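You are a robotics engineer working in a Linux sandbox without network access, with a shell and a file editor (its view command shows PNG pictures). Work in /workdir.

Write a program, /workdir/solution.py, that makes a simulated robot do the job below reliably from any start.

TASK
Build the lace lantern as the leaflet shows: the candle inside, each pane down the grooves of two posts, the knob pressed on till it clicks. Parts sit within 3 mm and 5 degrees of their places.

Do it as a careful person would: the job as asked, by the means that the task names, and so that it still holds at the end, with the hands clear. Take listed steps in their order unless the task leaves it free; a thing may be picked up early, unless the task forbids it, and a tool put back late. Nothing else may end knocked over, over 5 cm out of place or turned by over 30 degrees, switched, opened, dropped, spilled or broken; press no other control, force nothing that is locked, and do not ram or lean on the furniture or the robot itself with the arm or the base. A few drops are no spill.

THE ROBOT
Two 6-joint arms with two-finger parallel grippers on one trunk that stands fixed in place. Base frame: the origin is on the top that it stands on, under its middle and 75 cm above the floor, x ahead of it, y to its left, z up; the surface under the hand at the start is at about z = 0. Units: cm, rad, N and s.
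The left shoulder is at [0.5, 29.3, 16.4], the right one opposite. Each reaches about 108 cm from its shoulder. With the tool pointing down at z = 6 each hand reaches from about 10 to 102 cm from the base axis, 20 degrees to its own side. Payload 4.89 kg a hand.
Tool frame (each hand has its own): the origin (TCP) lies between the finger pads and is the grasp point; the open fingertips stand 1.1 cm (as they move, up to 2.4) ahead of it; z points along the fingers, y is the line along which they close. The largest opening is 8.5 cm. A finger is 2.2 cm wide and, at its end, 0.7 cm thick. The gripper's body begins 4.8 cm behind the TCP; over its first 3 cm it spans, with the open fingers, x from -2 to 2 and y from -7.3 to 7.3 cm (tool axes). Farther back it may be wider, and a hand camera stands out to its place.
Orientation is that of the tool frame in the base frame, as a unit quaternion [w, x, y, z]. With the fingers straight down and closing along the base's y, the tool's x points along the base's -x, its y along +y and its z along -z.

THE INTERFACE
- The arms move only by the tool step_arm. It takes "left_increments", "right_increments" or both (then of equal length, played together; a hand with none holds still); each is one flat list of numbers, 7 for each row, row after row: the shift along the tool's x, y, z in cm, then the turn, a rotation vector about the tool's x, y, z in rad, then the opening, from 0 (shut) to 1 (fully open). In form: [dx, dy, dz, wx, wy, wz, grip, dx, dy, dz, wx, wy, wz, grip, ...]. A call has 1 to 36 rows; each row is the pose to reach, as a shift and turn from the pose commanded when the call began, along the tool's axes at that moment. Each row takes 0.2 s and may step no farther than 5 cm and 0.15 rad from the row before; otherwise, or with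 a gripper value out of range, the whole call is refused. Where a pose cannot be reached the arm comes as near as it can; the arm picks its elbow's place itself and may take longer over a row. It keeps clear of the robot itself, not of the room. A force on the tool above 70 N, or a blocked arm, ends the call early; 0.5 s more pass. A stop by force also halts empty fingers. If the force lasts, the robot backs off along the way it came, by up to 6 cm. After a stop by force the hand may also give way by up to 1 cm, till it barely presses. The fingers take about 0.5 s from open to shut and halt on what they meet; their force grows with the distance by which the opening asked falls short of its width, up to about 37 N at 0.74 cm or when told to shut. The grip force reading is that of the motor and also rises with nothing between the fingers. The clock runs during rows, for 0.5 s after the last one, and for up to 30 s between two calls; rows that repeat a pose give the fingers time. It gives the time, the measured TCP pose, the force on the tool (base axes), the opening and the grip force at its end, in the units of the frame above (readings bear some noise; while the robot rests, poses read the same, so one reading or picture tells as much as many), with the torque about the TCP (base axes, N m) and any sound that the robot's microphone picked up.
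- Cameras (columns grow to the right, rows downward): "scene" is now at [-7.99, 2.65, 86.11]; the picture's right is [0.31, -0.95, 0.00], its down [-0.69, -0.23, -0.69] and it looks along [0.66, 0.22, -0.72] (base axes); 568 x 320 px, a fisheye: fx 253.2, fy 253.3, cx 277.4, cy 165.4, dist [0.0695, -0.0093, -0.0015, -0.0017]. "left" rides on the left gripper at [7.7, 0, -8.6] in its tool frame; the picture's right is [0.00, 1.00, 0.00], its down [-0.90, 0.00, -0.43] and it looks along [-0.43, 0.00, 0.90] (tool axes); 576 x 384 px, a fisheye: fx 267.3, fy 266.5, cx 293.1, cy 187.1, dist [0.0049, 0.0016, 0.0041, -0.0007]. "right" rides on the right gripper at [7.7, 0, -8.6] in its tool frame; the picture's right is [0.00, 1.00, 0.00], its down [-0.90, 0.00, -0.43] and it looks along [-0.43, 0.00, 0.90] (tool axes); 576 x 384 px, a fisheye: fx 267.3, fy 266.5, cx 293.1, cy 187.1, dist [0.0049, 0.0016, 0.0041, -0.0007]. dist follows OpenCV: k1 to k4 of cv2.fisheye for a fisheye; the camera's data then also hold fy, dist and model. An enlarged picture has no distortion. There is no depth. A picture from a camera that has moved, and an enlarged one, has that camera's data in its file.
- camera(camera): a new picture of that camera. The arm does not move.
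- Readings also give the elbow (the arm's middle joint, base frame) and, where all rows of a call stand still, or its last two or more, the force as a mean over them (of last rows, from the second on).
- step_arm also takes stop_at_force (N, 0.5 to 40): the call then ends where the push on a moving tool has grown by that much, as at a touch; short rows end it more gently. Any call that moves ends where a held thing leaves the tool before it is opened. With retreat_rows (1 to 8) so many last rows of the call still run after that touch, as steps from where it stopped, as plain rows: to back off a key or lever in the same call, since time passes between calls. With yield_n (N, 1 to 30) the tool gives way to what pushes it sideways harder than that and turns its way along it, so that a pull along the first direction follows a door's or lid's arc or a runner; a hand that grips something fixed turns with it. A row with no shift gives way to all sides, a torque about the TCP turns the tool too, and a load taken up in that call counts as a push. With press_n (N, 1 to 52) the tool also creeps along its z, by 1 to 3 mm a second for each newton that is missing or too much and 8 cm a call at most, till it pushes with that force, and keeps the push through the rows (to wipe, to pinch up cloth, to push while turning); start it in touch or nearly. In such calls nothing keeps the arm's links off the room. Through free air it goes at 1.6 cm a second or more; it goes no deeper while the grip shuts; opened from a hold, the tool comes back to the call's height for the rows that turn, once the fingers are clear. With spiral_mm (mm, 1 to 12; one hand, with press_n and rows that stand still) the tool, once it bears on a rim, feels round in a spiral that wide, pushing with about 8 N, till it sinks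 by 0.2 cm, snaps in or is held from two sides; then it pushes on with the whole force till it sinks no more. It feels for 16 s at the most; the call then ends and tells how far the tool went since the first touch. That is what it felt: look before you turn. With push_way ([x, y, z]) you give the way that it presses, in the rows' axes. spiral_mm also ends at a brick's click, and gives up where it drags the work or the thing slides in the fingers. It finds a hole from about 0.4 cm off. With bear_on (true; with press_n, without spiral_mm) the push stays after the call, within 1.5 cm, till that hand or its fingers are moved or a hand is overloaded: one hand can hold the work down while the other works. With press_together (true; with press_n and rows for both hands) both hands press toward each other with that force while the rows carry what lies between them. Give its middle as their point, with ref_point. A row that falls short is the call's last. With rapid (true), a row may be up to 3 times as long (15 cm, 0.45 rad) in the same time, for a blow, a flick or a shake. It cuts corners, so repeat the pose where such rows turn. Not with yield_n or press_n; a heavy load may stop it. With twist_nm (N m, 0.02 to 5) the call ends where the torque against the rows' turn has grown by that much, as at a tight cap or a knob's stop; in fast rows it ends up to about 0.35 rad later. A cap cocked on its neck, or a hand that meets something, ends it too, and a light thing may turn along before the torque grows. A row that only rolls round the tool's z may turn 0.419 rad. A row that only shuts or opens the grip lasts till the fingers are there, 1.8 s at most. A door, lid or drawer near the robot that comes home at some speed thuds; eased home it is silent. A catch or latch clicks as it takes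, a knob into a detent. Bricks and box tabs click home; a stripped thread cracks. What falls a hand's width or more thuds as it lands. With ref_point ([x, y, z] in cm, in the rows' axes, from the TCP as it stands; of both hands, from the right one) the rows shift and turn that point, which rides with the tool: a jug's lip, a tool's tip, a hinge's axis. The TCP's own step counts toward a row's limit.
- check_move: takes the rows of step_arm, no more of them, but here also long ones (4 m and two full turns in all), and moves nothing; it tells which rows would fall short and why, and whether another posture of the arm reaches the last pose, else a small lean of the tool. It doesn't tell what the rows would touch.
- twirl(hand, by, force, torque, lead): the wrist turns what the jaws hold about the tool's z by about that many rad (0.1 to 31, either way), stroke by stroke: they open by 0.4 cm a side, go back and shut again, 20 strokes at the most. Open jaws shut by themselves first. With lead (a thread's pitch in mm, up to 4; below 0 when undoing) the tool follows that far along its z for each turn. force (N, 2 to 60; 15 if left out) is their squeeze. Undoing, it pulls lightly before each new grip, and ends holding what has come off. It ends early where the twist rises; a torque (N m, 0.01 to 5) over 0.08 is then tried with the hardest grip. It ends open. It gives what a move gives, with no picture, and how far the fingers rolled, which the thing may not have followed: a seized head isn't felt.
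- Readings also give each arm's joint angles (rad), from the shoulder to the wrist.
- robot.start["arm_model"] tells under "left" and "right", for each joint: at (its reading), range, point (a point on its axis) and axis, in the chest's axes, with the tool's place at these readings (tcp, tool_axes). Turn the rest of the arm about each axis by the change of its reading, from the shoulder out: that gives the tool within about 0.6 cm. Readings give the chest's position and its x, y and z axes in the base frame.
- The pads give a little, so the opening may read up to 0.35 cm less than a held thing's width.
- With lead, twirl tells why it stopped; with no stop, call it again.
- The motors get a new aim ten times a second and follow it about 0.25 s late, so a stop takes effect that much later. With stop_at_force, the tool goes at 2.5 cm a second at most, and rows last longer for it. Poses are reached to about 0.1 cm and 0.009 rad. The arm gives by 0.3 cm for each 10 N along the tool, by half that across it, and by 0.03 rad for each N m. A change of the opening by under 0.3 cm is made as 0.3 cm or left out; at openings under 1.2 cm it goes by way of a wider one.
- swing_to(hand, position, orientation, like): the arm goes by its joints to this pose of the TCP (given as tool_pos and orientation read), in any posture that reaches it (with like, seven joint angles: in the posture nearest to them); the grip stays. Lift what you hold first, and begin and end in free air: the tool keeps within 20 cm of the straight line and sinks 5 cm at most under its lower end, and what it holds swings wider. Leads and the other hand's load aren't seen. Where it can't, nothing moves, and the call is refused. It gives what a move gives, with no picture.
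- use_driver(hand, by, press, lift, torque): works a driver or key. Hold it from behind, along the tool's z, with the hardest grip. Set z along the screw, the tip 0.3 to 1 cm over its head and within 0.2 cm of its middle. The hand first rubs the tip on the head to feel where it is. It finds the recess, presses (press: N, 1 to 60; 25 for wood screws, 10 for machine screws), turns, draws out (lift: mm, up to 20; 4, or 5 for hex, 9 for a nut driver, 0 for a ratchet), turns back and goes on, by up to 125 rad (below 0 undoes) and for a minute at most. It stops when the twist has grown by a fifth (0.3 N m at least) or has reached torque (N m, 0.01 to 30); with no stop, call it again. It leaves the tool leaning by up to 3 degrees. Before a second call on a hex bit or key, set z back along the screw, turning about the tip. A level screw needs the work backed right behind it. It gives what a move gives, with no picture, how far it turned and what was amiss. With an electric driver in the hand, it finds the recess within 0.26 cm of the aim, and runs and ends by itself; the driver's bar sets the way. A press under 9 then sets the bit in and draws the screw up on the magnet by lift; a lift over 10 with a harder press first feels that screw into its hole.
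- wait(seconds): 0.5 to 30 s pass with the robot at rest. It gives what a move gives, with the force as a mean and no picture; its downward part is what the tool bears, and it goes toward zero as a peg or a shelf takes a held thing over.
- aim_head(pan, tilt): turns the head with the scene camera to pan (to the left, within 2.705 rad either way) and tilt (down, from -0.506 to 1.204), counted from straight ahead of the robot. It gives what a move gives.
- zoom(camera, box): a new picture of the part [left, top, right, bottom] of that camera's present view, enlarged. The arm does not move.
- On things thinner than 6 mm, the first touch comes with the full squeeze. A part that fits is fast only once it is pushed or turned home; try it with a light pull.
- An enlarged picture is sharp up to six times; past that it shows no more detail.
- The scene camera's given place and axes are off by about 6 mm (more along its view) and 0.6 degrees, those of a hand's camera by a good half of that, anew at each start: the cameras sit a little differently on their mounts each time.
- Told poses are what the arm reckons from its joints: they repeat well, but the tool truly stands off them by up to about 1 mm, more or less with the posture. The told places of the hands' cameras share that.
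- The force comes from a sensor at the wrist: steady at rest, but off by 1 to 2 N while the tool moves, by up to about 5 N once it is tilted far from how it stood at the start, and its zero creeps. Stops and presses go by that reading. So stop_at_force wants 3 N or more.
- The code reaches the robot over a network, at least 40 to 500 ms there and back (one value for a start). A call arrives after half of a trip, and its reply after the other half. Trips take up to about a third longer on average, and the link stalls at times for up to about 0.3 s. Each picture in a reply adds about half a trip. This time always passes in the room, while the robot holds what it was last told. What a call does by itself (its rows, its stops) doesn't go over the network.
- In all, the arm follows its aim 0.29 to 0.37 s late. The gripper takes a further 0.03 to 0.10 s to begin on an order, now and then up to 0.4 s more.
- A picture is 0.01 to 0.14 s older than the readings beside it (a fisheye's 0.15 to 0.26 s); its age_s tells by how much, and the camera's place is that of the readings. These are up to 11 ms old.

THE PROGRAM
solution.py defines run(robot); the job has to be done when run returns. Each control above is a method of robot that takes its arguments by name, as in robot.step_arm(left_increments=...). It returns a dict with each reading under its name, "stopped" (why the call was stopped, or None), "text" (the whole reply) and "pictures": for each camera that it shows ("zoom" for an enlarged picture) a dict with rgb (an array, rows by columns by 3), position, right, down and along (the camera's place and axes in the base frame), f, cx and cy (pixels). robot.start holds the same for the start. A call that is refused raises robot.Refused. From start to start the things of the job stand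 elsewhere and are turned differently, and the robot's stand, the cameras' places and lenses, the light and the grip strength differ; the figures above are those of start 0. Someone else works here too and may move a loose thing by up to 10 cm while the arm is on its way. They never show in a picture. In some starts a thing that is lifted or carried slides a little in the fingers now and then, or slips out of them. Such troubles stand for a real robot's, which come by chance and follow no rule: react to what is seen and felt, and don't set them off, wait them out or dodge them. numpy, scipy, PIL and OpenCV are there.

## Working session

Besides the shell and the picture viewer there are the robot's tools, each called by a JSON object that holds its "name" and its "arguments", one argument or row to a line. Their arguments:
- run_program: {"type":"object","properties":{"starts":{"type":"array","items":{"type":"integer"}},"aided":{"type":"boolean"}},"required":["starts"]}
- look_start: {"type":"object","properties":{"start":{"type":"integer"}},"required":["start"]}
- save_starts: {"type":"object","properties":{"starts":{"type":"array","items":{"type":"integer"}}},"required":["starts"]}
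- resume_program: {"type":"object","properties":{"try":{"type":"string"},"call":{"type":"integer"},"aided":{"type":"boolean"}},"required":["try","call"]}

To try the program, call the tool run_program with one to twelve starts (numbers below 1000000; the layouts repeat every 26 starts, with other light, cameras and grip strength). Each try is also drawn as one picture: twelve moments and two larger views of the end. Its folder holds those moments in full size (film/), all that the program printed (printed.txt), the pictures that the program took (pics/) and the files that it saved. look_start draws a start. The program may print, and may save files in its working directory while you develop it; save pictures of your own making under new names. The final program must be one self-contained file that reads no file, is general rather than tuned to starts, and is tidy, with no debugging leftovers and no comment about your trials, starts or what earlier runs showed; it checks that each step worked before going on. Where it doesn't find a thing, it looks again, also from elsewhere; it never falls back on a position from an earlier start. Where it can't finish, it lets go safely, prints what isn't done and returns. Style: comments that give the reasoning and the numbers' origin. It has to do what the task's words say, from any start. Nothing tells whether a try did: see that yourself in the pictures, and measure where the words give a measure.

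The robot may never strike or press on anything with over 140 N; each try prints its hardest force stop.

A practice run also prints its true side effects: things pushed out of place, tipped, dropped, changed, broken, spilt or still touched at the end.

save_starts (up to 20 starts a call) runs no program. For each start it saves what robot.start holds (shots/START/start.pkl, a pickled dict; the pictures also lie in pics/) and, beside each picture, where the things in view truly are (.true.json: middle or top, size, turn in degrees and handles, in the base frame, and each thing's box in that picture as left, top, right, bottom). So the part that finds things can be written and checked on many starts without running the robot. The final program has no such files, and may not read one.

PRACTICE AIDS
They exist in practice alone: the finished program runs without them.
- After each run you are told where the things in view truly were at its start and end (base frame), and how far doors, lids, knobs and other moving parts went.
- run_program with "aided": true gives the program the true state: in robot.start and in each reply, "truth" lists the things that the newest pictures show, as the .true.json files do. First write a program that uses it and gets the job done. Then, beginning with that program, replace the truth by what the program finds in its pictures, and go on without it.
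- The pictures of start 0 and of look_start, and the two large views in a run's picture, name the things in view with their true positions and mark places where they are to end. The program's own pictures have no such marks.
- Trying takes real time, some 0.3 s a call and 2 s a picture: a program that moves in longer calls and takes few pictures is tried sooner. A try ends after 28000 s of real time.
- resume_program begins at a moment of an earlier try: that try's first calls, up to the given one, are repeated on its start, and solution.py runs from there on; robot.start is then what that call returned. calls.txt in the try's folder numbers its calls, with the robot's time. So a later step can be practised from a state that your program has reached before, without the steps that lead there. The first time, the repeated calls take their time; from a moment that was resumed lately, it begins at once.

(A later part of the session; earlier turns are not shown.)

```bash
cd /workdir/runs; tail -48 018_start7/log.txt | cut -c1-200 | grep -v "^left_\|^right_\|^chest"; echo; tail -9 018_start2/log.txt | cut -c1-220; echo; tail -12 018_start5/log.txt | cut -c1-220; grep -h EXTRA 018*/log.txt | cut -c1-200; grep -h "pressed" 018*/log.txt
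```

```text
 445.8 c314   EXTRA {'5.25 times; it has an f, cx and cy of its own': ''}
 445.8 c314   loc#170 p89 knobx1 fit 0.50 col 0.75 d [ 0.09  0.03 -0.01] [0. 0. 0.] -> [8.98 -22.45 -0.01 yaw 0.0 tilt 0.0]
 452.4 c318   go left [-0.03 -0.    0.01] [-0.   -3.84  0.  ] w 2.76 f [ 0.   0.1 -1. ]
 452.4 c318 build_in knob left slot 0 width 2.76 [30.52 -4.30 23.64 yaw 41.4 tilt 0.0]
 452.4 c319   EXTRA {'every row is in reach': ''}
 456.8 c321   EXTRA {'1.82 times; it has an f, cx and cy of its own': ''}
 456.8 c321   loc#171 p90 knobx1 fit 0.43 col 0.75 d [-0.07  0.07 -0.02] [ 0. -0.  0.] -> [30.56 -4.35 24.98 yaw 41.4 tilt 0.3]
 456.8 c321   loc#172 p90 knobx1 fit 0.52 col 0.75 d [-0.1   0.01  0.09] [  4. -26.   0.] -> [30.44 -4.45 24.90 yaw 41.4 tilt 1.7]
 456.8 c321   loc#173 p90 basex13 fit 0.57 col 0.55 d [-0.   -0.03 -0.  ] [ 0. -0. -1.] -> [30.52 -4.33 0.00 yaw 11.3 tilt 0.0]
 456.8 c321   loc#174 p90 basex13 fit 0.57 col 0.55 d [-0. -0.  0.] [ 0. -0.  0.] -> [30.52 -4.34 0.00 yaw 11.3 tilt 0.0]
 459.3 c322   go left [-0.01 -0.01 -0.04] [-0.91  2.13  1.28] w 2.76 f [ 0.  -0.3 -0.7]
 459.3 c323   EXTRA {'1.81 times; it has an f, cx and cy of its own': ''}
 459.3 c323   loc#175 p91 knobx1 fit 0.51 col 0.75 d [-0.    0.01 -0.01] [-0. -0. -0.] -> [30.53 -4.35 22.48 yaw 41.4 tilt 0.1]
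 459.3 c323   loc#176 p91 knobx1 fit 0.51 col 0.75 d [ 0.03  0.01 -0.04] [ 1. -4. -0.] -> [30.55 -4.34 22.52 yaw 41.4 tilt 0.4]
 459.3 c323   loc#177 p91 basex13 fit 0.55 col 0.57 d [ 0.01 -0.    0.  ] [-0. -0. -0.] -> [30.53 -4.33 0.00 yaw 11.3 tilt 0.0]
 459.3 c323   loc#178 p91 basex13 fit 0.56 col 0.57 d [-0.  0.  0.] [-0.  0. -0.] -> [30.53 -4.33 0.00 yaw 11.3 tilt 0.0]
 461.2 c324   go left [ 0.02 -0.02 -0.04] [-0.86  2.3   1.6 ] w 2.76 f [-0.1  0.  -0.4]
 464.1 c325   STOP stopped in row 11 (left hand): the force on the tool changed by as much as was asked; the commanded pose now lies on the row's line, as far along as the tool got
 464.1 c325   EXTRA {'stopped in row 11 (left hand)': "the force on the tool changed by as much as was asked; the commanded pose now lies on the row's line, as far along as the tool got"}
 464.1 c325    touched True proud 0.18 off [-0.04  0.02] force [-0.3 -0.7  1.7]
 468.6 c326   EXTRA {'heard': 'snap'}
 468.6 c326    pressed -0.04 clock: 468.6
left joints allow a turn about the tool's z of: [1.396, -4.538]
head pan, tilt: [0.0, 1.1]
heard: snap
 472.7 c329   EXTRA {'2.02 times; it has an f, cx and cy of its own': ''}
 472.7 c329   loc#179 p92 basex14 fit 0.59 col 0.69 d [ 0.02 -0.04  0.  ] [-0.  0.  3.] -> [30.56 -4.37 0.00 yaw 11.4 tilt 0.0]
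 472.7 c329   loc#180 p92 knobx1 fit 0.66 col 0.92 d [ 0.03 -0.    0.16] [ 1. 12.  0.] -> [30.58 -4.35 20.66 yaw 41.4 tilt 0.7]
 472.7 c329 The lantern is built.
 472.7 c329 END real 303 cpu 30 pics 92

 417.5 c249   loc#138 p70 framex1 fit 0.81 col 0.92 d [-0.02  0.04  0.05] [0. 0. 0.] -> [39.36 10.98 0.05 yaw 13.3 tilt 0.0]
 424.5 c253   go left [ 0.03  0.03 -0.02] [-1.03  1.98 -2.3 ] w 2.59 f [ 0.1 -0.5 -0.8]
 424.5 c253 build_in frame right slot 0 width 2.59 [31.52 -16.43 16.77 yaw -168.7 tilt 0.0]
 424.5 c254   EXTRA {'every row is in reach': ''}
 429.1 c255   STOP stopped in row 17 (right hand): the held thing left the tool; the commanded pose is now the measured one
 429.1 c255   EXTRA {'stopped in row 17 (right hand)': 'the held thing left the tool; the commanded pose is now the measured one'}
 429.1 c255 Trying again: the right arm stopped short (stopped in row 17 (right hand): the held thing left the tool; the commanded pose is now the measured one).
 429.1 c255 Not done: the right arm stopped short (stopped in row 17 (right hand): the held thing left the tool; the commanded pose is now the measured one).
 429.1 c255 END real 255 cpu 22 pics 70

  48.5 c43 build_in cup right slot 0 width 4.72 [33.92 -14.80 4.55 yaw 100.7 tilt 0.0]
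  48.5 c44   EXTRA {'every row is in reach': ''}
  55.0 c46   EXTRA {'1.60 times; it has an f, cx and cy of its own': ''}
  55.0 c46   loc#19 p21 cupx1 fit 0.66 col 0.94 d [-0.02 -0.06 -0.01] [-0. -1. -0.] -> [33.79 -14.82 5.67 yaw -49.1 tilt 0.1]
  55.0 c46   loc#20 p21 cupx1 fit 0.66 col 0.94 d [-0.01 -0.    0.01] [-1. -3.  0.] -> [33.79 -14.84 5.66 yaw -49.1 tilt 0.1]
  55.0 c46   loc#21 p21 basex1 fit 0.70 col 0.80 d [ 0.01 -0.04  0.  ] [-0.  0.  0.] -> [33.94 -14.83 0.00 yaw 10.7 tilt 0.0]
  55.0 c46   loc#22 p21 basex1 fit 0.71 col 0.80 d [-0.04 -0.    0.  ] [-0. -0.  1.] -> [33.90 -14.84 0.00 yaw 10.8 tilt 0.0]
  57.2 c47   STOP stopped in row 5 (right hand): the held thing left the tool; the commanded pose is now the measured one
  57.2 c47   EXTRA {'stopped in row 5 (right hand)': 'the held thing left the tool; the commanded pose is now the measured one'}
  57.2 c47 Trying again: the right arm stopped short (stopped in row 5 (right hand): the held thing left the tool; the commanded pose is now the measured one).
  57.2 c47 Not done: the right arm stopped short (stopped in row 5 (right hand): the held thing left the tool; the commanded pose is now the measured one).
  57.2 c47 END real 41 cpu 7 pics 21
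   1.4 c2   EXTRA {'taken': ''}
   1.4 c3   EXTRA {'3.68 times; it has an f, cx and cy of its own': ''}
   1.4 c4   EXTRA {'5.78 times; it has an f, cx and cy of its own': ''}
   1.4 c5   EXTRA {'5.62 times; it has an f, cx and cy of its own': ''}
   1.4 c6   EXTRA {'5.50 times; it has an f, cx and cy of its own': ''}
   1.4 c7   EXTRA {'5.54 times; it has an f, cx and cy of its own': ''}
   1.4 c8   EXTRA {'5.00 times; it has an f, cx and cy of its own': ''}
   1.4 c9   EXTRA {'5.12 times; it has an f, cx and cy of its own': ''}
   1.4 c10   EXTRA {'5.11 times; it has an f, cx and cy of its own': ''}
   1.4 c11   EXTRA {'5.52 times; it has an f, cx and cy of its own': ''}
   1.4 c12   EXTRA {'every row is in reach': ''}
  13.2 c14   EXTRA {'1.55 times; it has an f, cx and cy of its own': ''}
  13.2 c15   EXTRA {'every row is in reach': ''}
  18.0 c17   EXTRA {'1.50 times; it has an f, cx and cy of its own': ''}
  18.0 c18   EXTRA {'every row is in reach': ''}
  22.7 c20   EXTRA {'1.93 times; it has an f, cx and cy of its own': ''}
  22.7 c21   EXTRA {'every row is in reach': ''}
  25.1 c23   EXTRA {'2.95 times; it has an f, cx and cy of its own': ''}
  25.1 c24   EXTRA {'every row is in reach': ''}
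  28.0 c26   EXTRA {'every row is in reach': ''}
  31.2 c28   EXTRA {'3.34 times; it has an f, cx and cy of its own': ''}
  31.2 c29   EXTRA {'every row is in reach': ''}
  37.3 c31   EXTRA {'every row is in reach': ''}
  39.1 c33   EXTRA {'3.03 times; it has an f, cx and cy of its own': ''}
  45.9 c38   EXTRA {'every row is in reach': ''}
  51.3 c40   EXTRA {'1.27 times; it has an f, cx and cy of its own': ''}
  53.6 c42   EXTRA {'1.01 times; it has an f, cx and cy of its own': ''}
  57.9 c44   EXTRA {'stopped in row 9 (right hand)': "the force on the tool changed by as much as was asked; the commanded pose now lies on the row's line, as far along as the tool got"}
  60.8 c47   EXTRA {'1.20 times; it has an f, cx and cy of its own': ''}
  60.8 c48   EXTRA {'every row is in reach': ''}
  64.9 c50   EXTRA {'3.98 times; it has an f, cx and cy of its own': ''}
  64.9 c51   EXTRA {'every row is in reach': ''}
  67.2 c53   EXTRA {'3.88 times; it has an f, cx and cy of its own': ''}
  75.5 c58   EXTRA {'every row is in reach': ''}
  79.4 c60   EXTRA {'1.34 times; it has an f, cx and cy of its own': ''}
  81.7 c62   EXTRA {'1.26 times; it has an f, cx and cy of its own': ''}
  86.8 c64   EXTRA {'stopped in row 13 (right hand)': "the force on the tool changed by as much as was asked; the commanded pose now lies on the row's line, as far along as the tool got"}
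  90.3 c67   EXTRA {'1.62 times; it has an f, cx and cy of its own': ''}
  90.3 c68   EXTRA {'every row is in reach': ''}
  93.7 c70   EXTRA {'every row is in reach': ''}
  96.4 c72   EXTRA {'2.67 times; it has an f, cx and cy of its own': ''}
  96.4 c73   EXTRA {'every row is in reach': ''}
  99.4 c75   EXTRA {'4.23 times; it has an f, cx and cy of its own': ''}
 107.2 c80   EXTRA {'every row is in reach': ''}
 109.8 c82   EXTRA {'2.03 times; it has an f, cx and cy of its own': ''}
 112.2 c84   EXTRA {'2.01 times; it has an f, cx and cy of its own': ''}
 117.3 c86   EXTRA {'stopped in row 13 (right hand)': "the force on the tool changed by as much as was asked; the commanded pose now lies on the row's line, as far along as the tool got"}
 120.8 c89   EXTRA {'3.03 times; it has an f, cx and cy of its own': ''}
 120.8 c90   EXTRA {'every row is in reach': ''}
 123.9 c92   EXTRA {'2.70 times; it has an f, cx and cy of its own': ''}
 123.9 c93   EXTRA {'every row is in reach': ''}
 126.7 c95   EXTRA {'4.21 times; it has an f, cx and cy of its own': ''}
 135.0 c100   EXTRA {'every row is in reach': ''}
 140.7 c102   EXTRA {'1.25 times; it has an f, cx and cy of its own': ''}
 143.1 c104   EXTRA {'1.20 times; it has an f, cx and cy of its own': ''}
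 148.3 c106   EXTRA {'stopped in row 14 (right hand)': "the force on the tool changed by as much as was asked; the commanded pose now lies on the row's line, as far along as the tool got"}
 151.9 c109   EXTRA {'1.85 times; it has an f, cx and cy of its own': ''}
 151.9 c110   EXTRA {'every row is in reach': ''}
 155.0 c112   EXTRA {'2.69 times; it has an f, cx and cy of its own': ''}
 155.0 c113   EXTRA {'every row is in reach': ''}
 157.6 c115   EXTRA {'4.27 times; it has an f, cx and cy of its own': ''}
 165.7 c120   EXTRA {'every row is in reach': ''}
 168.3 c122   EXTRA {'1.63 times; it has an f, cx and cy of its own': ''}
 170.7 c124   EXTRA {'1.29 times; it has an f, cx and cy of its own': ''}
 175.9 c126   EXTRA {'stopped in row 13 (right hand)': "the force on the tool changed by as much as was asked; the commanded pose now lies on the row's line, as far along as the tool got"}
 179.4 c129   EXTRA {'1.94 times; it has an f, cx and cy of its own': ''}
 179.4 c130   EXTRA {'every row is in reach': ''}
 182.5 c132   EXTRA {'3.44 times; it has an f, cx and cy of its own': ''}
 182.5 c133   EXTRA {'every row is in reach': ''}
 184.9 c135   EXTRA {'4.20 times; it has an f, cx and cy of its own': ''}
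 192.9 c140   EXTRA {'every row is in reach': ''}
 200.6 c142   EXTRA {'1.52 times; it has an f, cx and cy of its own': ''}
 203.1 c144   EXTRA {'1.22 times; it has an f, cx and cy of its own': ''}
 208.6 c146   EXTRA {'stopped in row 14 (right hand)': "the force on the tool changed by as much as was asked; the commanded pose now lies on the row's line, as far along as the tool got"}
 212.1 c149   EXTRA {'1.83 times; it has an f, cx and cy of its own': ''}
 212.1 c150   EXTRA {'every row is in reach': ''}
 215.0 c152   EXTRA {'1.81 times; it has an f, cx and cy of its own': ''}
 215.0 c153   EXTRA {'every row is in reach': ''}
 217.4 c155   EXTRA {'2.43 times; it has an f, cx and cy of its own': ''}
 217.4 c156   EXTRA {'taken': ''}
 217.4 c157   EXTRA {'1.10 times; it has an f, cx and cy of its own': ''}
 217.4 c158   EXTRA {'taken': ''}
 217.4 c159   EXTRA {'5.52 times; it has an f, cx and cy of its own': ''}
 217.4 c160   EXTRA {'5.54 times; it has an f, cx and cy of its own': ''}
 217.4 c161   EXTRA {'every row is in reach': ''}
 223.5 c163   EXTRA {'taken': ''}
 223.5 c164   EXTRA {'3.27 times; it has an f, cx and cy of its own': ''}
 223.5 c165   EXTRA {'every row is in reach': ''}
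 227.7 c167   EXTRA {'1.80 times; it has an f, cx and cy of its own': ''}
 227.7 c168   EXTRA {'every row is in reach': ''}
 230.1 c170   EXTRA {'2.41 times; it has an f, cx and cy of its own': ''}
 230.1 c171   EXTRA {'taken': ''}
 230.1 c172   EXTRA {'1.11 times; it has an f, cx and cy of its own': ''}
 230.1 c173   EXTRA {'taken': ''}
 230.1 c174   EXTRA {'5.50 times; it has an f, cx and cy of its own': ''}
 230.1 c175   EXTRA {'5.68 times; it has an f, cx and cy of its own': ''}
 230.1 c176   EXTRA {'every row is in reach': ''}
 235.9 c178   EXTRA {'taken': ''}
 235.9 c179   EXTRA {'2.70 times; it has an f, cx and cy of its own': ''}
 235.9 c180   EXTRA {'every row is in reach': ''}
 240.0 c182   EXTRA {'1.82 times; it has an f, cx and cy of its own': ''}
 240.0 c183   EXTRA {'every row is in reach': ''}
 242.4 c185   EXTRA {'2.41 times; it has an f, cx and cy of its own': ''}
 250.3 c190   EXTRA {'every row is in reach': ''}
 254.7 c192   EXTRA {'1.48 times; it has an f, cx and cy of its own': ''}
 257.2 c194   EXTRA {'1.43 times; it has an f, cx and cy of its own': ''}
 270.0 c198   EXTRA {'stopped in row 6 (right hand)': "the force on the tool changed by as much as was asked; the commanded pose now lies on the row's line, as far along as the tool got"}
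 273.3 c201   EXTRA {'1.52 times; it has an f, cx and cy of its own': ''}
 273.3 c202   EXTRA {'every row is in reach': ''}
 276.3 c204   EXTRA {'2.02 times; it has an f, cx and cy of its own': ''}
 276.3 c205   EXTRA {'every row is in reach': ''}
 278.6 c207   EXTRA {'2.43 times; it has an f, cx and cy of its own': ''}
 286.3 c212   EXTRA {'every row is in reach': ''}
 289.8 c214   EXTRA {'1.48 times; it has an f, cx and cy of its own': ''}
 292.2 c216   EXTRA {'1.46 times; it has an f, cx and cy of its own': ''}
 305.0 c220   EXTRA {'stopped in row 6 (right hand)': "the force on the tool changed by as much as was asked; the commanded pose now lies on the row's line, as far along as the tool got"}
 308.3 c223   EXTRA {'1.58 times; it has an f, cx and cy of its own': ''}
 308.3 c224   EXTRA {'every row is in reach': ''}
 311.3 c226   EXTRA {'2.24 times; it has an f, cx and cy of its own': ''}
 311.3 c227   EXTRA {'every row is in reach': ''}
 313.5 c229   EXTRA {'2.43 times; it has an f, cx and cy of its own': ''}
 321.4 c234   EXTRA {'every row is in reach': ''}
 325.8 c236   EXTRA {'1.47 times; it has an f, cx and cy of its own': ''}
 328.3 c238   EXTRA {'1.40 times; it has an f, cx and cy of its own': ''}
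 340.7 c242   EXTRA {'stopped in row 6 (right hand)': "the force on the tool changed by as much as was asked; the commanded pose now lies on the row's line, as far along as the tool got"}
 344.0 c245   EXTRA {'1.54 times; it has an f, cx and cy of its own': ''}
 344.0 c246   EXTRA {'every row is in reach': ''}
 347.7 c248   EXTRA {'every row is in reach': ''}
 354.9 c250   EXTRA {'1.61 times; it has an f, cx and cy of its own': ''}
 354.9 c251   EXTRA {'every row is in reach': ''}
 359.8 c253   EXTRA {'1.65 times; it has an f, cx and cy of its own': ''}
 359.8 c254   EXTRA {'every row is in reach': ''}
 364.7 c256   EXTRA {'1.90 times; it has an f, cx and cy of its own': ''}
 364.7 c257   EXTRA {'every row is in reach': ''}
 367.2 c259   EXTRA {'2.95 times; it has an f, cx and cy of its own': ''}
 367.2 c260   EXTRA {'taken': ''}
 367.2 c261   EXTRA {'3.31 times; it has an f, cx and cy of its own': ''}
 367.2 c262   EXTRA {'2.11 times; it has an f, cx and cy of its own': ''}
 367.2 c263   EXTRA {'taken': ''}
 367.2 c264   EXTRA {'3.30 times; it has an f, cx and cy of its own': ''}
< truncated lines 195-786 >
...EXTRA {'every row is in reach': ''}
 405.2 c285   EXTRA {'1.93 times; it has an f, cx and cy of its own': ''}
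 407.7 c287   EXTRA {'1.91 times; it has an f, cx and cy of its own': ''}
 412.5 c289   EXTRA {'stopped in row 11 (right hand)': "the force on the tool changed by as much as was asked; the commanded pose now lies on the row's line, as far along as the tool got"}
 415.7 c292   EXTRA {'2.48 times; it has an f, cx and cy of its own': ''}
 415.7 c293   EXTRA {'every row is in reach': ''}
 419.4 c295   EXTRA {'every row is in reach': ''}
 423.1 c297   EXTRA {'1.90 times; it has an f, cx and cy of its own': ''}
 423.1 c298   EXTRA {'every row is in reach': ''}
 428.0 c300   EXTRA {'1.89 times; it has an f, cx and cy of its own': ''}
 428.0 c301   EXTRA {'every row is in reach': ''}
 432.9 c303   EXTRA {'2.23 times; it has an f, cx and cy of its own': ''}
 432.9 c304   EXTRA {'every row is in reach': ''}
 435.4 c306   EXTRA {'3.25 times; it has an f, cx and cy of its own': ''}
 435.4 c307   EXTRA {'every row is in reach': ''}
 440.3 c309   EXTRA {'every row is in reach': ''}
 443.7 c311   EXTRA {'4.93 times; it has an f, cx and cy of its own': ''}
 443.7 c312   EXTRA {'every row is in reach': ''}
 445.8 c314   EXTRA {'5.25 times; it has an f, cx and cy of its own': ''}
 452.4 c319   EXTRA {'every row is in reach': ''}
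 456.8 c321   EXTRA {'1.82 times; it has an f, cx and cy of its own': ''}
 459.3 c323   EXTRA {'1.81 times; it has an f, cx and cy of its own': ''}
 464.1 c325   EXTRA {'stopped in row 11 (left hand)': "the force on the tool changed by as much as was asked; the commanded pose now lies on the row's line, as far along as the tool got"}
 468.6 c326   EXTRA {'heard': 'snap'}
 472.7 c329   EXTRA {'2.02 times; it has an f, cx and cy of its own': ''}
   1.4 c2   EXTRA {'taken': ''}
   1.4 c3   EXTRA {'3.60 times; it has an f, cx and cy of its own': ''}
   1.4 c4   EXTRA {'5.71 times; it has an f, cx and cy of its own': ''}
   1.4 c5   EXTRA {'5.52 times; it has an f, cx and cy of its own': ''}
   1.4 c6   EXTRA {'5.20 times; it has an f, cx and cy of its own': ''}
   1.4 c7   EXTRA {'5.68 times; it has an f, cx and cy of its own': ''}
   1.4 c8   EXTRA {'4.93 times; it has an f, cx and cy of its own': ''}
   1.4 c9   EXTRA {'4.92 times; it has an f, cx and cy of its own': ''}
   1.4 c10   EXTRA {'5.11 times; it has an f, cx and cy of its own': ''}
   1.4 c11   EXTRA {'every row is in reach': ''}
   8.4 c13   EXTRA {'taken': ''}
   8.4 c14   EXTRA {'every row is in reach': ''}
  11.6 c16   EXTRA {'taken': ''}
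  11.6 c17   EXTRA {'taken': ''}
  11.6 c18   EXTRA {'every row is in reach': ''}
  16.5 c20   EXTRA {'taken': ''}
  16.5 c21   EXTRA {'4.08 times; it has an f, cx and cy of its own': ''}
  16.5 c22   EXTRA {'every row is in reach': ''}
  23.6 c24   EXTRA {'1.55 times; it has an f, cx and cy of its own': ''}
  23.6 c25   EXTRA {'every row is in reach': ''}
  28.1 c27   EXTRA {'1.89 times; it has an f, cx and cy of its own': ''}
  28.1 c28   EXTRA {'every row is in reach': ''}
  32.7 c30   EXTRA {'1.91 times; it has an f, cx and cy of its own': ''}
  32.7 c31   EXTRA {'every row is in reach': ''}
  34.8 c33   EXTRA {'2.91 times; it has an f, cx and cy of its own': ''}
  34.8 c34   EXTRA {'every row is in reach': ''}
  38.2 c36   EXTRA {'every row is in reach': ''}
  41.6 c38   EXTRA {'3.26 times; it has an f, cx and cy of its own': ''}
  41.6 c39   EXTRA {'every row is in reach': ''}
  43.6 c41   EXTRA {'2.92 times; it has an f, cx and cy of its own': ''}
  49.8 c46   EXTRA {'every row is in reach': ''}
  54.1 c48   EXTRA {'1.63 times; it has an f, cx and cy of its own': ''}
  56.2 c50   EXTRA {'1.30 times; it has an f, cx and cy of its own': ''}
  59.5 c52   EXTRA {'stopped in row 6 (right hand)': "the force on the tool changed by as much as was asked; the commanded pose now lies on the row's line, as far along as the tool got"}
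  62.2 c55   EXTRA {'1.31 times; it has an f, cx and cy of its own': ''}
  65.7 c57   EXTRA {'stopped in row 7 (right hand)': "the force on the tool changed by as much as was asked; the commanded pose now lies on the row's line, as far along as the tool got"}
  68.4 c60   EXTRA {'1.31 times; it has an f, cx and cy of its own': ''}
  72.4 c62   EXTRA {'stopped in row 9 (right hand)': "the force on the tool changed by as much as was asked; the commanded pose now lies on the row's line, as far along as the tool got"}
  75.0 c65   EXTRA {'1.63 times; it has an f, cx and cy of its own': ''}
  75.0 c66   EXTRA {'every row is in reach': ''}
  78.0 c68   EXTRA {'every row is in reach': ''}
  83.3 c70   EXTRA {'3.88 times; it has an f, cx and cy of its own': ''}
  83.3 c71   EXTRA {'every row is in reach': ''}
  85.3 c73   EXTRA {'every row is in reach': ''}
  87.0 c75   EXTRA {'3.74 times; it has an f, cx and cy of its own': ''}
  91.1 c77   EXTRA {'right hand out of reach, approached as far as the arm can': "row 10 (row 10: the arm would meet the robot's body; short by 0.6 cm and 0.0 rad)"}
  94.0 c80   EXTRA {'every row is in reach': ''}
 100.2 c82   EXTRA {'1.59 times; it has an f, cx and cy of its own': ''}
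 102.2 c84   EXTRA {'1.60 times; it has an f, cx and cy of its own': ''}
 107.2 c86   EXTRA {'stopped in row 13 (right hand)': "the force on the tool changed by as much as was asked; the commanded pose now lies on the row's line, as far along as the tool got"}
 110.5 c89   EXTRA {'2.07 times; it has an f, cx and cy of its own': ''}
 110.5 c90   EXTRA {'every row is in reach': ''}
 113.6 c92   EXTRA {'2.58 times; it has an f, cx and cy of its own': ''}
 113.6 c93   EXTRA {'every row is in reach': ''}
 116.4 c95   EXTRA {'4.21 times; it has an f, cx and cy of its own': ''}
 124.0 c100   EXTRA {'every row is in reach': ''}
 126.3 c102   EXTRA {'1.96 times; it has an f, cx and cy of its own': ''}
 128.5 c104   EXTRA {'1.95 times; it has an f, cx and cy of its own': ''}
 133.7 c106   EXTRA {'stopped in row 14 (right hand)': "the force on the tool changed by as much as was asked; the commanded pose now lies on the row's line, as far along as the tool got"}
 136.9 c109   EXTRA {'2.96 times; it has an f, cx and cy of its own': ''}
 136.9 c110   EXTRA {'every row is in reach': ''}
 139.8 c112   EXTRA {'2.60 times; it has an f, cx and cy of its own': ''}
 139.8 c113   EXTRA {'every row is in reach': ''}
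 142.4 c115   EXTRA {'4.18 times; it has an f, cx and cy of its own': ''}
 150.0 c120   EXTRA {'every row is in reach': ''}
 152.1 c122   EXTRA {'1.61 times; it has an f, cx and cy of its own': ''}
 154.3 c124   EXTRA {'1.36 times; it has an f, cx and cy of its own': ''}
 159.3 c126   EXTRA {'stopped in row 13 (right hand)': "the force on the tool changed by as much as was asked; the commanded pose now lies on the row's line, as far along as the tool got"}
 162.5 c129   EXTRA {'2.08 times; it has an f, cx and cy of its own': ''}
 162.5 c130   EXTRA {'every row is in reach': ''}
 165.3 c132   EXTRA {'3.07 times; it has an f, cx and cy of its own': ''}
 165.3 c133   EXTRA {'every row is in reach': ''}
 167.7 c135   EXTRA {'4.18 times; it has an f, cx and cy of its own': ''}
 175.2 c140   EXTRA {'every row is in reach': ''}
 180.7 c142   EXTRA {'0.69 times; it has an f, cx and cy of its own': ''}
 182.9 c144   EXTRA {'0.50 times; it has an f, cx and cy of its own': ''}
 188.0 c146   EXTRA {'stopped in row 14 (right hand)': "the force on the tool changed by as much as was asked; the commanded pose now lies on the row's line, as far along as the tool got"}
 191.3 c149   EXTRA {'1.41 times; it has an f, cx and cy of its own': ''}
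 191.3 c150   EXTRA {'every row is in reach': ''}
 194.5 c152   EXTRA {'3.41 times; it has an f, cx and cy of its own': ''}
 194.5 c153   EXTRA {'every row is in reach': ''}
 196.6 c155   EXTRA {'4.17 times; it has an f, cx and cy of its own': ''}
 204.3 c160   EXTRA {'every row is in reach': ''}
 210.8 c162   EXTRA {'every row is in reach': ''}
 213.9 c164   EXTRA {'1.49 times; it has an f, cx and cy of its own': ''}
 216.2 c166   EXTRA {'1.20 times; it has an f, cx and cy of its own': ''}
 221.0 c168   EXTRA {'stopped in row 13 (right hand)': "the force on the tool changed by as much as was asked; the commanded pose now lies on the row's line, as far along as the tool got"}
 224.3 c171   EXTRA {'1.81 times; it has an f, cx and cy of its own': ''}
 224.3 c172   EXTRA {'every row is in reach': ''}
 227.3 c174   EXTRA {'1.77 times; it has an f, cx and cy of its own': ''}
 227.3 c175   EXTRA {'every row is in reach': ''}
 229.4 c177   EXTRA {'2.34 times; it has an f, cx and cy of its own': ''}
 236.6 c182   EXTRA {'every row is in reach': ''}
 240.7 c184   EXTRA {'1.44 times; it has an f, cx and cy of its own': ''}
 243.0 c186   EXTRA {'1.39 times; it has an f, cx and cy of its own': ''}
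 255.3 c190   EXTRA {'stopped in row 6 (right hand)': "the force on the tool changed by as much as was asked; the commanded pose now lies on the row's line, as far along as the tool got"}
 258.4 c193   EXTRA {'1.50 times; it has an f, cx and cy of its own': ''}
 258.4 c194   EXTRA {'every row is in reach': ''}
 262.0 c196   EXTRA {'1.99 times; it has an f, cx and cy of its own': ''}
 262.0 c197   EXTRA {'every row is in reach': ''}
 264.1 c199   EXTRA {'2.36 times; it has an f, cx and cy of its own': ''}
 271.2 c204   EXTRA {'every row is in reach': ''}
 275.1 c206   EXTRA {'1.44 times; it has an f, cx and cy of its own': ''}
 277.5 c208   EXTRA {'1.40 times; it has an f, cx and cy of its own': ''}
 289.5 c212   EXTRA {'stopped in row 6 (right hand)': "the force on the tool changed by as much as was asked; the commanded pose now lies on the row's line, as far along as the tool got"}
 292.5 c215   EXTRA {'1.52 times; it has an f, cx and cy of its own': ''}
 292.5 c216   EXTRA {'every row is in reach': ''}
 298.5 c218   EXTRA {'2.18 times; it has an f, cx and cy of its own': ''}
 298.5 c219   EXTRA {'every row is in reach': ''}
 300.5 c221   EXTRA {'2.36 times; it has an f, cx and cy of its own': ''}
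 307.7 c226   EXTRA {'every row is in reach': ''}
 310.8 c228   EXTRA {'1.44 times; it has an f, cx and cy of its own': ''}
 313.1 c230   EXTRA {'1.39 times; it has an f, cx and cy of its own': ''}
 325.1 c234   EXTRA {'stopped in row 6 (right hand)': "the force on the tool changed by as much as was asked; the commanded pose now lies on the row's line, as far along as the tool got"}
 328.2 c237   EXTRA {'1.49 times; it has an f, cx and cy of its own': ''}
 328.2 c238   EXTRA {'every row is in reach': ''}
 331.6 c240   EXTRA {'every row is in reach': ''}
 336.1 c242   EXTRA {'1.88 times; it has an f, cx and cy of its own': ''}
 336.1 c243   EXTRA {'every row is in reach': ''}
 340.9 c245   EXTRA {'1.62 times; it has an f, cx and cy of its own': ''}
 340.9 c246   EXTRA {'every row is in reach': ''}
 345.6 c248   EXTRA {'1.62 times; it has an f, cx and cy of its own': ''}
 345.6 c249   EXTRA {'every row is in reach': ''}
 348.0 c251   EXTRA {'2.60 times; it has an f, cx and cy of its own': ''}
 348.0 c252   EXTRA {'every row is in reach': ''}
 351.2 c254   EXTRA {'every row is in reach': ''}
 355.9 c256   EXTRA {'2.05 times; it has an f, cx and cy of its own': ''}
 355.9 c257   EXTRA {'every row is in reach': ''}
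 357.9 c259   EXTRA {'2.20 times; it has an f, cx and cy of its own': ''}
 365.1 c264   EXTRA {'every row is in reach': ''}
 369.0 c266   EXTRA {'1.25 times; it has an f, cx and cy of its own': ''}
 371.3 c268   EXTRA {'1.22 times; it has an f, cx and cy of its own': ''}
 381.4 c271   EXTRA {'stopped in row 24 (left hand)': "the force on the tool changed by as much as was asked; the commanded pose now lies on the row's line, as far along as the tool got"}
 388.5 c274   EXTRA {'1.22 times; it has an f, cx and cy of its own': ''}
 398.8 c277   EXTRA {'stopped in row 24 (left hand)': "the force on the tool changed by as much as was asked; the commanded pose now lies on the row's line, as far along as the tool got"}
 405.9 c280   EXTRA {'1.22 times; it has an f, cx and cy of its own': ''}
 416.1 c283   EXTRA {'stopped in row 24 (left hand)': "the force on the tool changed by as much as was asked; the commanded pose now lies on the row's line, as far along as the tool got"}
 423.2 c286   EXTRA {'1.24 times; it has an f, cx and cy of its own': ''}
 433.6 c289   EXTRA {'stopped in row 24 (left hand)': "the force on the tool changed by as much as was asked; the commanded pose now lies on the row's line, as far along as the tool got"}
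 440.6 c291   EXTRA {'heard': 'thud'}
 442.6 c293   EXTRA {'2.54 times; it has an f, cx and cy of its own': ''}
 442.6 c294   EXTRA {'every row is in reach': ''}
 446.2 c296   EXTRA {'1.81 times; it has an f, cx and cy of its own': ''}
 446.2 c297   EXTRA {'every row is in reach': ''}
 448.1 c299   EXTRA {'1.37 times; it has an f, cx and cy of its own': ''}
 453.8 c304   EXTRA {'every row is in reach': ''}
 458.4 c306   EXTRA {'1.11 times; it has an f, cx and cy of its own': ''}
 460.8 c308   EXTRA {'1.08 times; it has an f, cx and cy of its own': ''}
 465.7 c310   EXTRA {'stopped in row 12 (left hand)': "the force on the tool changed by as much as was asked; the commanded pose now lies on the row's line, as far along as the tool got"}
 468.4 c313   EXTRA {'1.56 times; it has an f, cx and cy of its own': ''}
 468.4 c314   EXTRA {'every row is in reach': ''}
 471.8 c316   EXTRA {'1.89 times; it has an f, cx and cy of its own': ''}
 471.8 c317   EXTRA {'every row is in reach': ''}
 473.8 c319   EXTRA {'1.61 times; it has an f, cx and cy of its own': ''}
 480.8 c324   EXTRA {'every row is in reach': ''}
 485.1 c326   EXTRA {'1.29 times; it has an f, cx and cy of its own': ''}
 487.5 c328   EXTRA {'1.29 times; it has an f, cx and cy of its own': ''}
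 492.4 c330   EXTRA {'stopped in row 11 (left hand)': "the force on the tool changed by as much as was asked; the commanded pose now lies on the row's line, as far along as the tool got"}
 495.5 c333   EXTRA {'1.64 times; it has an f, cx and cy of its own': ''}
 495.5 c334   EXTRA {'every row is in reach': ''}
 499.2 c336   EXTRA {'every row is in reach': ''}
 504.5 c338   EXTRA {'every row is in reach': ''}
 507.7 c340   EXTRA {'4.54 times; it has an f, cx and cy of its own': ''}
 507.7 c341   EXTRA {'every row is in reach': ''}
 509.7 c343   EXTRA {'4.73 times; it has an f, cx and cy of its own': ''}
 516.5 c348   EXTRA {'every row is in reach': ''}
 520.8 c350   EXTRA {'1.50 times; it has an f, cx and cy of its own': ''}
 523.1 c352   EXTRA {'1.47 times; it has an f, cx and cy of its own': ''}
 527.5 c354   EXTRA {'stopped in row 10 (right hand)': "the force on the tool changed by as much as was asked; the commanded pose now lies on the row's line, as far along as the tool got"}
 532.0 c355   EXTRA {'heard': 'snap'}
 535.9 c358   EXTRA {'1.75 times; it has an f, cx and cy of its own': ''}
 590.1 c344    pressed -0.06 clock: 590.1
 468.6 c326    pressed -0.04 clock: 468.6
 532.0 c355    pressed -0.16 clock: 532.0
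```

```bash
cd /workdir/runs; grep -n -m1 -B14 -A40 "Trying again" 018_start10/log.txt | cut -c1-170
```

```text
262- 217.4 c156   EXTRA {'taken': ''}
263- 217.4 c157   EXTRA {'1.10 times; it has an f, cx and cy of its own': ''}
264- 217.4 c157   loc#88 p48 pane rackx5 fit 0.13 col 0.75 d [-0.1  -1.61  0.04] [   0.    0. -206.] -> [21.15 -20.98 0.04 yaw 15.7 tilt 0.0]
265- 217.4 c157 scan scene missing ['pane rack']
266- 217.4 c158   EXTRA {'taken': ''}
267- 217.4 c159   EXTRA {'5.52 times; it has an f, cx and cy of its own': ''}
268- 217.4 c159   loc#89 p50 pane rackx5 fit 0.21 col 0.62 d [-1.56 -0.25 -0.  ] [   0.    0. -165.] -> [22.82 -18.86 -0.00 yaw 128.1 tilt 0.0]
269- 217.4 c160   EXTRA {'5.54 times; it has an f, cx and cy of its own': ''}
270- 217.4 c160   loc#90 p51 pane rackx5 fit 0.21 col 0.77 d [ 2.28  1.3  -0.01] [  0.   0. 247.] -> [27.71 -18.07 -0.01 yaw 117.3 tilt 0.0]
271- 217.4 c161   EXTRA {'every row is in reach': ''}
272- 223.5 c162 scan right missing ['pane rack']
273- 223.5 c163   EXTRA {'taken': ''}
274- 223.5 c164   EXTRA {'3.27 times; it has an f, cx and cy of its own': ''}
275- 223.5 c164   loc#91 p53 pane rackx5 fit 0.51 col 0.91 d [ 0.36 -0.24  0.02] [ 0.  0. 51.] -> [23.05 -21.07 0.02 yaw 119.8 tilt 0.0]
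276: 223.5 c164 Trying again: the pane isn't where it was.
277- 223.5 c164 STATE pane
278- 223.5 c164 fetch pane right [28.79 -17.47 11.48 yaw -60.8 tilt 0.0]
279- 223.5 c165   EXTRA {'every row is in reach': ''}
280- 227.7 c167   EXTRA {'1.80 times; it has an f, cx and cy of its own': ''}
281- 227.7 c167   loc#92 p54 pane rackx5 fit 0.49 col 0.97 d [-0.25 -0.17  0.05] [ 0.  0. -0.] -> [23.33 -21.21 0.05 yaw 119.8 tilt 0.0]
282- 227.7 c168   EXTRA {'every row is in reach': ''}
283- 230.1 c170   EXTRA {'2.41 times; it has an f, cx and cy of its own': ''}
284- 230.1 c170   loc#93 p55 panex1 fit 0.37 col 0.89 d [-0.03  0.    0.01] [ 0.  0. -1.] -> [29.08 -17.64 0.60 yaw 119.2 tilt 0.0]
285- 230.1 c170 scan right missing ['pane rack']
286- 230.1 c171   EXTRA {'taken': ''}
287- 230.1 c172   EXTRA {'1.11 times; it has an f, cx and cy of its own': ''}
288- 230.1 c172   loc#94 p57 pane rackx5 fit 0.14 col 0.77 d [-0.42 -1.97  0.02] [   0.    0. -159.] -> [21.04 -20.94 0.02 yaw 18.4 tilt 0.0]
289- 230.1 c172 scan scene missing ['pane rack']
290- 230.1 c173   EXTRA {'taken': ''}
291- 230.1 c174   EXTRA {'5.50 times; it has an f, cx and cy of its own': ''}
292- 230.1 c174   loc#95 p59 pane rackx5 fit 0.12 col 0.29 d [-1.66 -1.48  0.  ] [   0.    0. -208.] -> [24.69 -18.56 0.00 yaw 166.8 tilt 0.0]
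293- 230.1 c175   EXTRA {'5.68 times; it has an f, cx and cy of its own': ''}
294- 230.1 c175   loc#96 p60 pane rackx5 fit 0.17 col 0.41 d [-1.61 -0.83  0.03] [ 0.  0. 81.] -> [28.68 -13.18 0.03 yaw 135.3 tilt 0.0]
295- 230.1 c176   EXTRA {'every row is in reach': ''}
296- 235.9 c177 scan right missing ['pane rack']
297- 235.9 c178   EXTRA {'taken': ''}
298- 235.9 c179   EXTRA {'2.70 times; it has an f, cx and cy of its own': ''}
299- 235.9 c179   loc#97 p62 pane rackx5 fit 0.53 col 0.91 d [ 0.3  -0.25  0.01] [ 0.  0. 51.] -> [23.08 -21.12 0.01 yaw 119.8 tilt 0.0]
300- 235.9 c179 Trying again: the pane isn't where it was.
301- 235.9 c179 STATE pane
302- 235.9 c179 fetch pane right [28.84 -17.55 11.49 yaw -60.8 tilt 0.0]
303- 235.9 c180   EXTRA {'every row is in reach': ''}
304- 240.0 c182   EXTRA {'1.82 times; it has an f, cx and cy of its own': ''}
305- 240.0 c182   loc#98 p63 pane rackx5 fit 0.48 col 0.97 d [-0.23 -0.15  0.06] [ 0.  0. -2.] -> [23.32 -21.25 0.06 yaw 119.7 tilt 0.0]
306- 240.0 c183   EXTRA {'every row is in reach': ''}
307- 242.4 c185   EXTRA {'2.41 times; it has an f, cx and cy of its own': ''}
308- 242.4 c185   loc#99 p64 panex1 fit 0.50 col 0.78 d [ 0.07 -0.04  0.02] [ 0.  0. 13.] -> [29.08 -17.60 0.62 yaw 119.8 tilt 0.0]
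309- 250.3 c189   go left [ 0.01 -0.03 -0.01] [-1.57  2.39  1.04] w 0.28 f [-0.4  0.  -0.7]
310- 250.3 c189 build_in pane right slot 1 width 0.28 [35.63 -3.33 13.08 yaw -79.2 tilt 0.0]
311- 250.3 c190   EXTRA {'every row is in reach': ''}
312- 254.7 c192   EXTRA {'1.48 times; it has an f, cx and cy of its own': ''}
313- 254.7 c192   loc#100 p65 panex1 fit 0.62 col 0.75 d [ 0.02 -0.03 -0.03] [-3. -1.  1.] -> [35.64 -3.29 18.36 yaw 100.8 tilt 0.4]
314- 254.7 c192   loc#101 p65 panex1 fit 0.64 col 0.75 d [ 0.04 -0.01 -0.05] [-0.  6. -0.] -> [35.66 -3.39 18.41 yaw 100.8 tilt 0.6]
315- 254.7 c192   loc#102 p65 basex7 fit 0.69 col 0.84 d [-0.07 -0.05 -0.  ] [ 0. -0.  0.] -> [30.46 -4.37 -0.00 yaw 10.9 tilt 0.0]
316- 254.7 c192   loc#103 p65 basex7 fit 0.69 col 0.84 d [-0.  0.  0.] [ 0.  0. -0.] -> [30.46 -4.37 -0.00 yaw 10.9 tilt 0.0]
```

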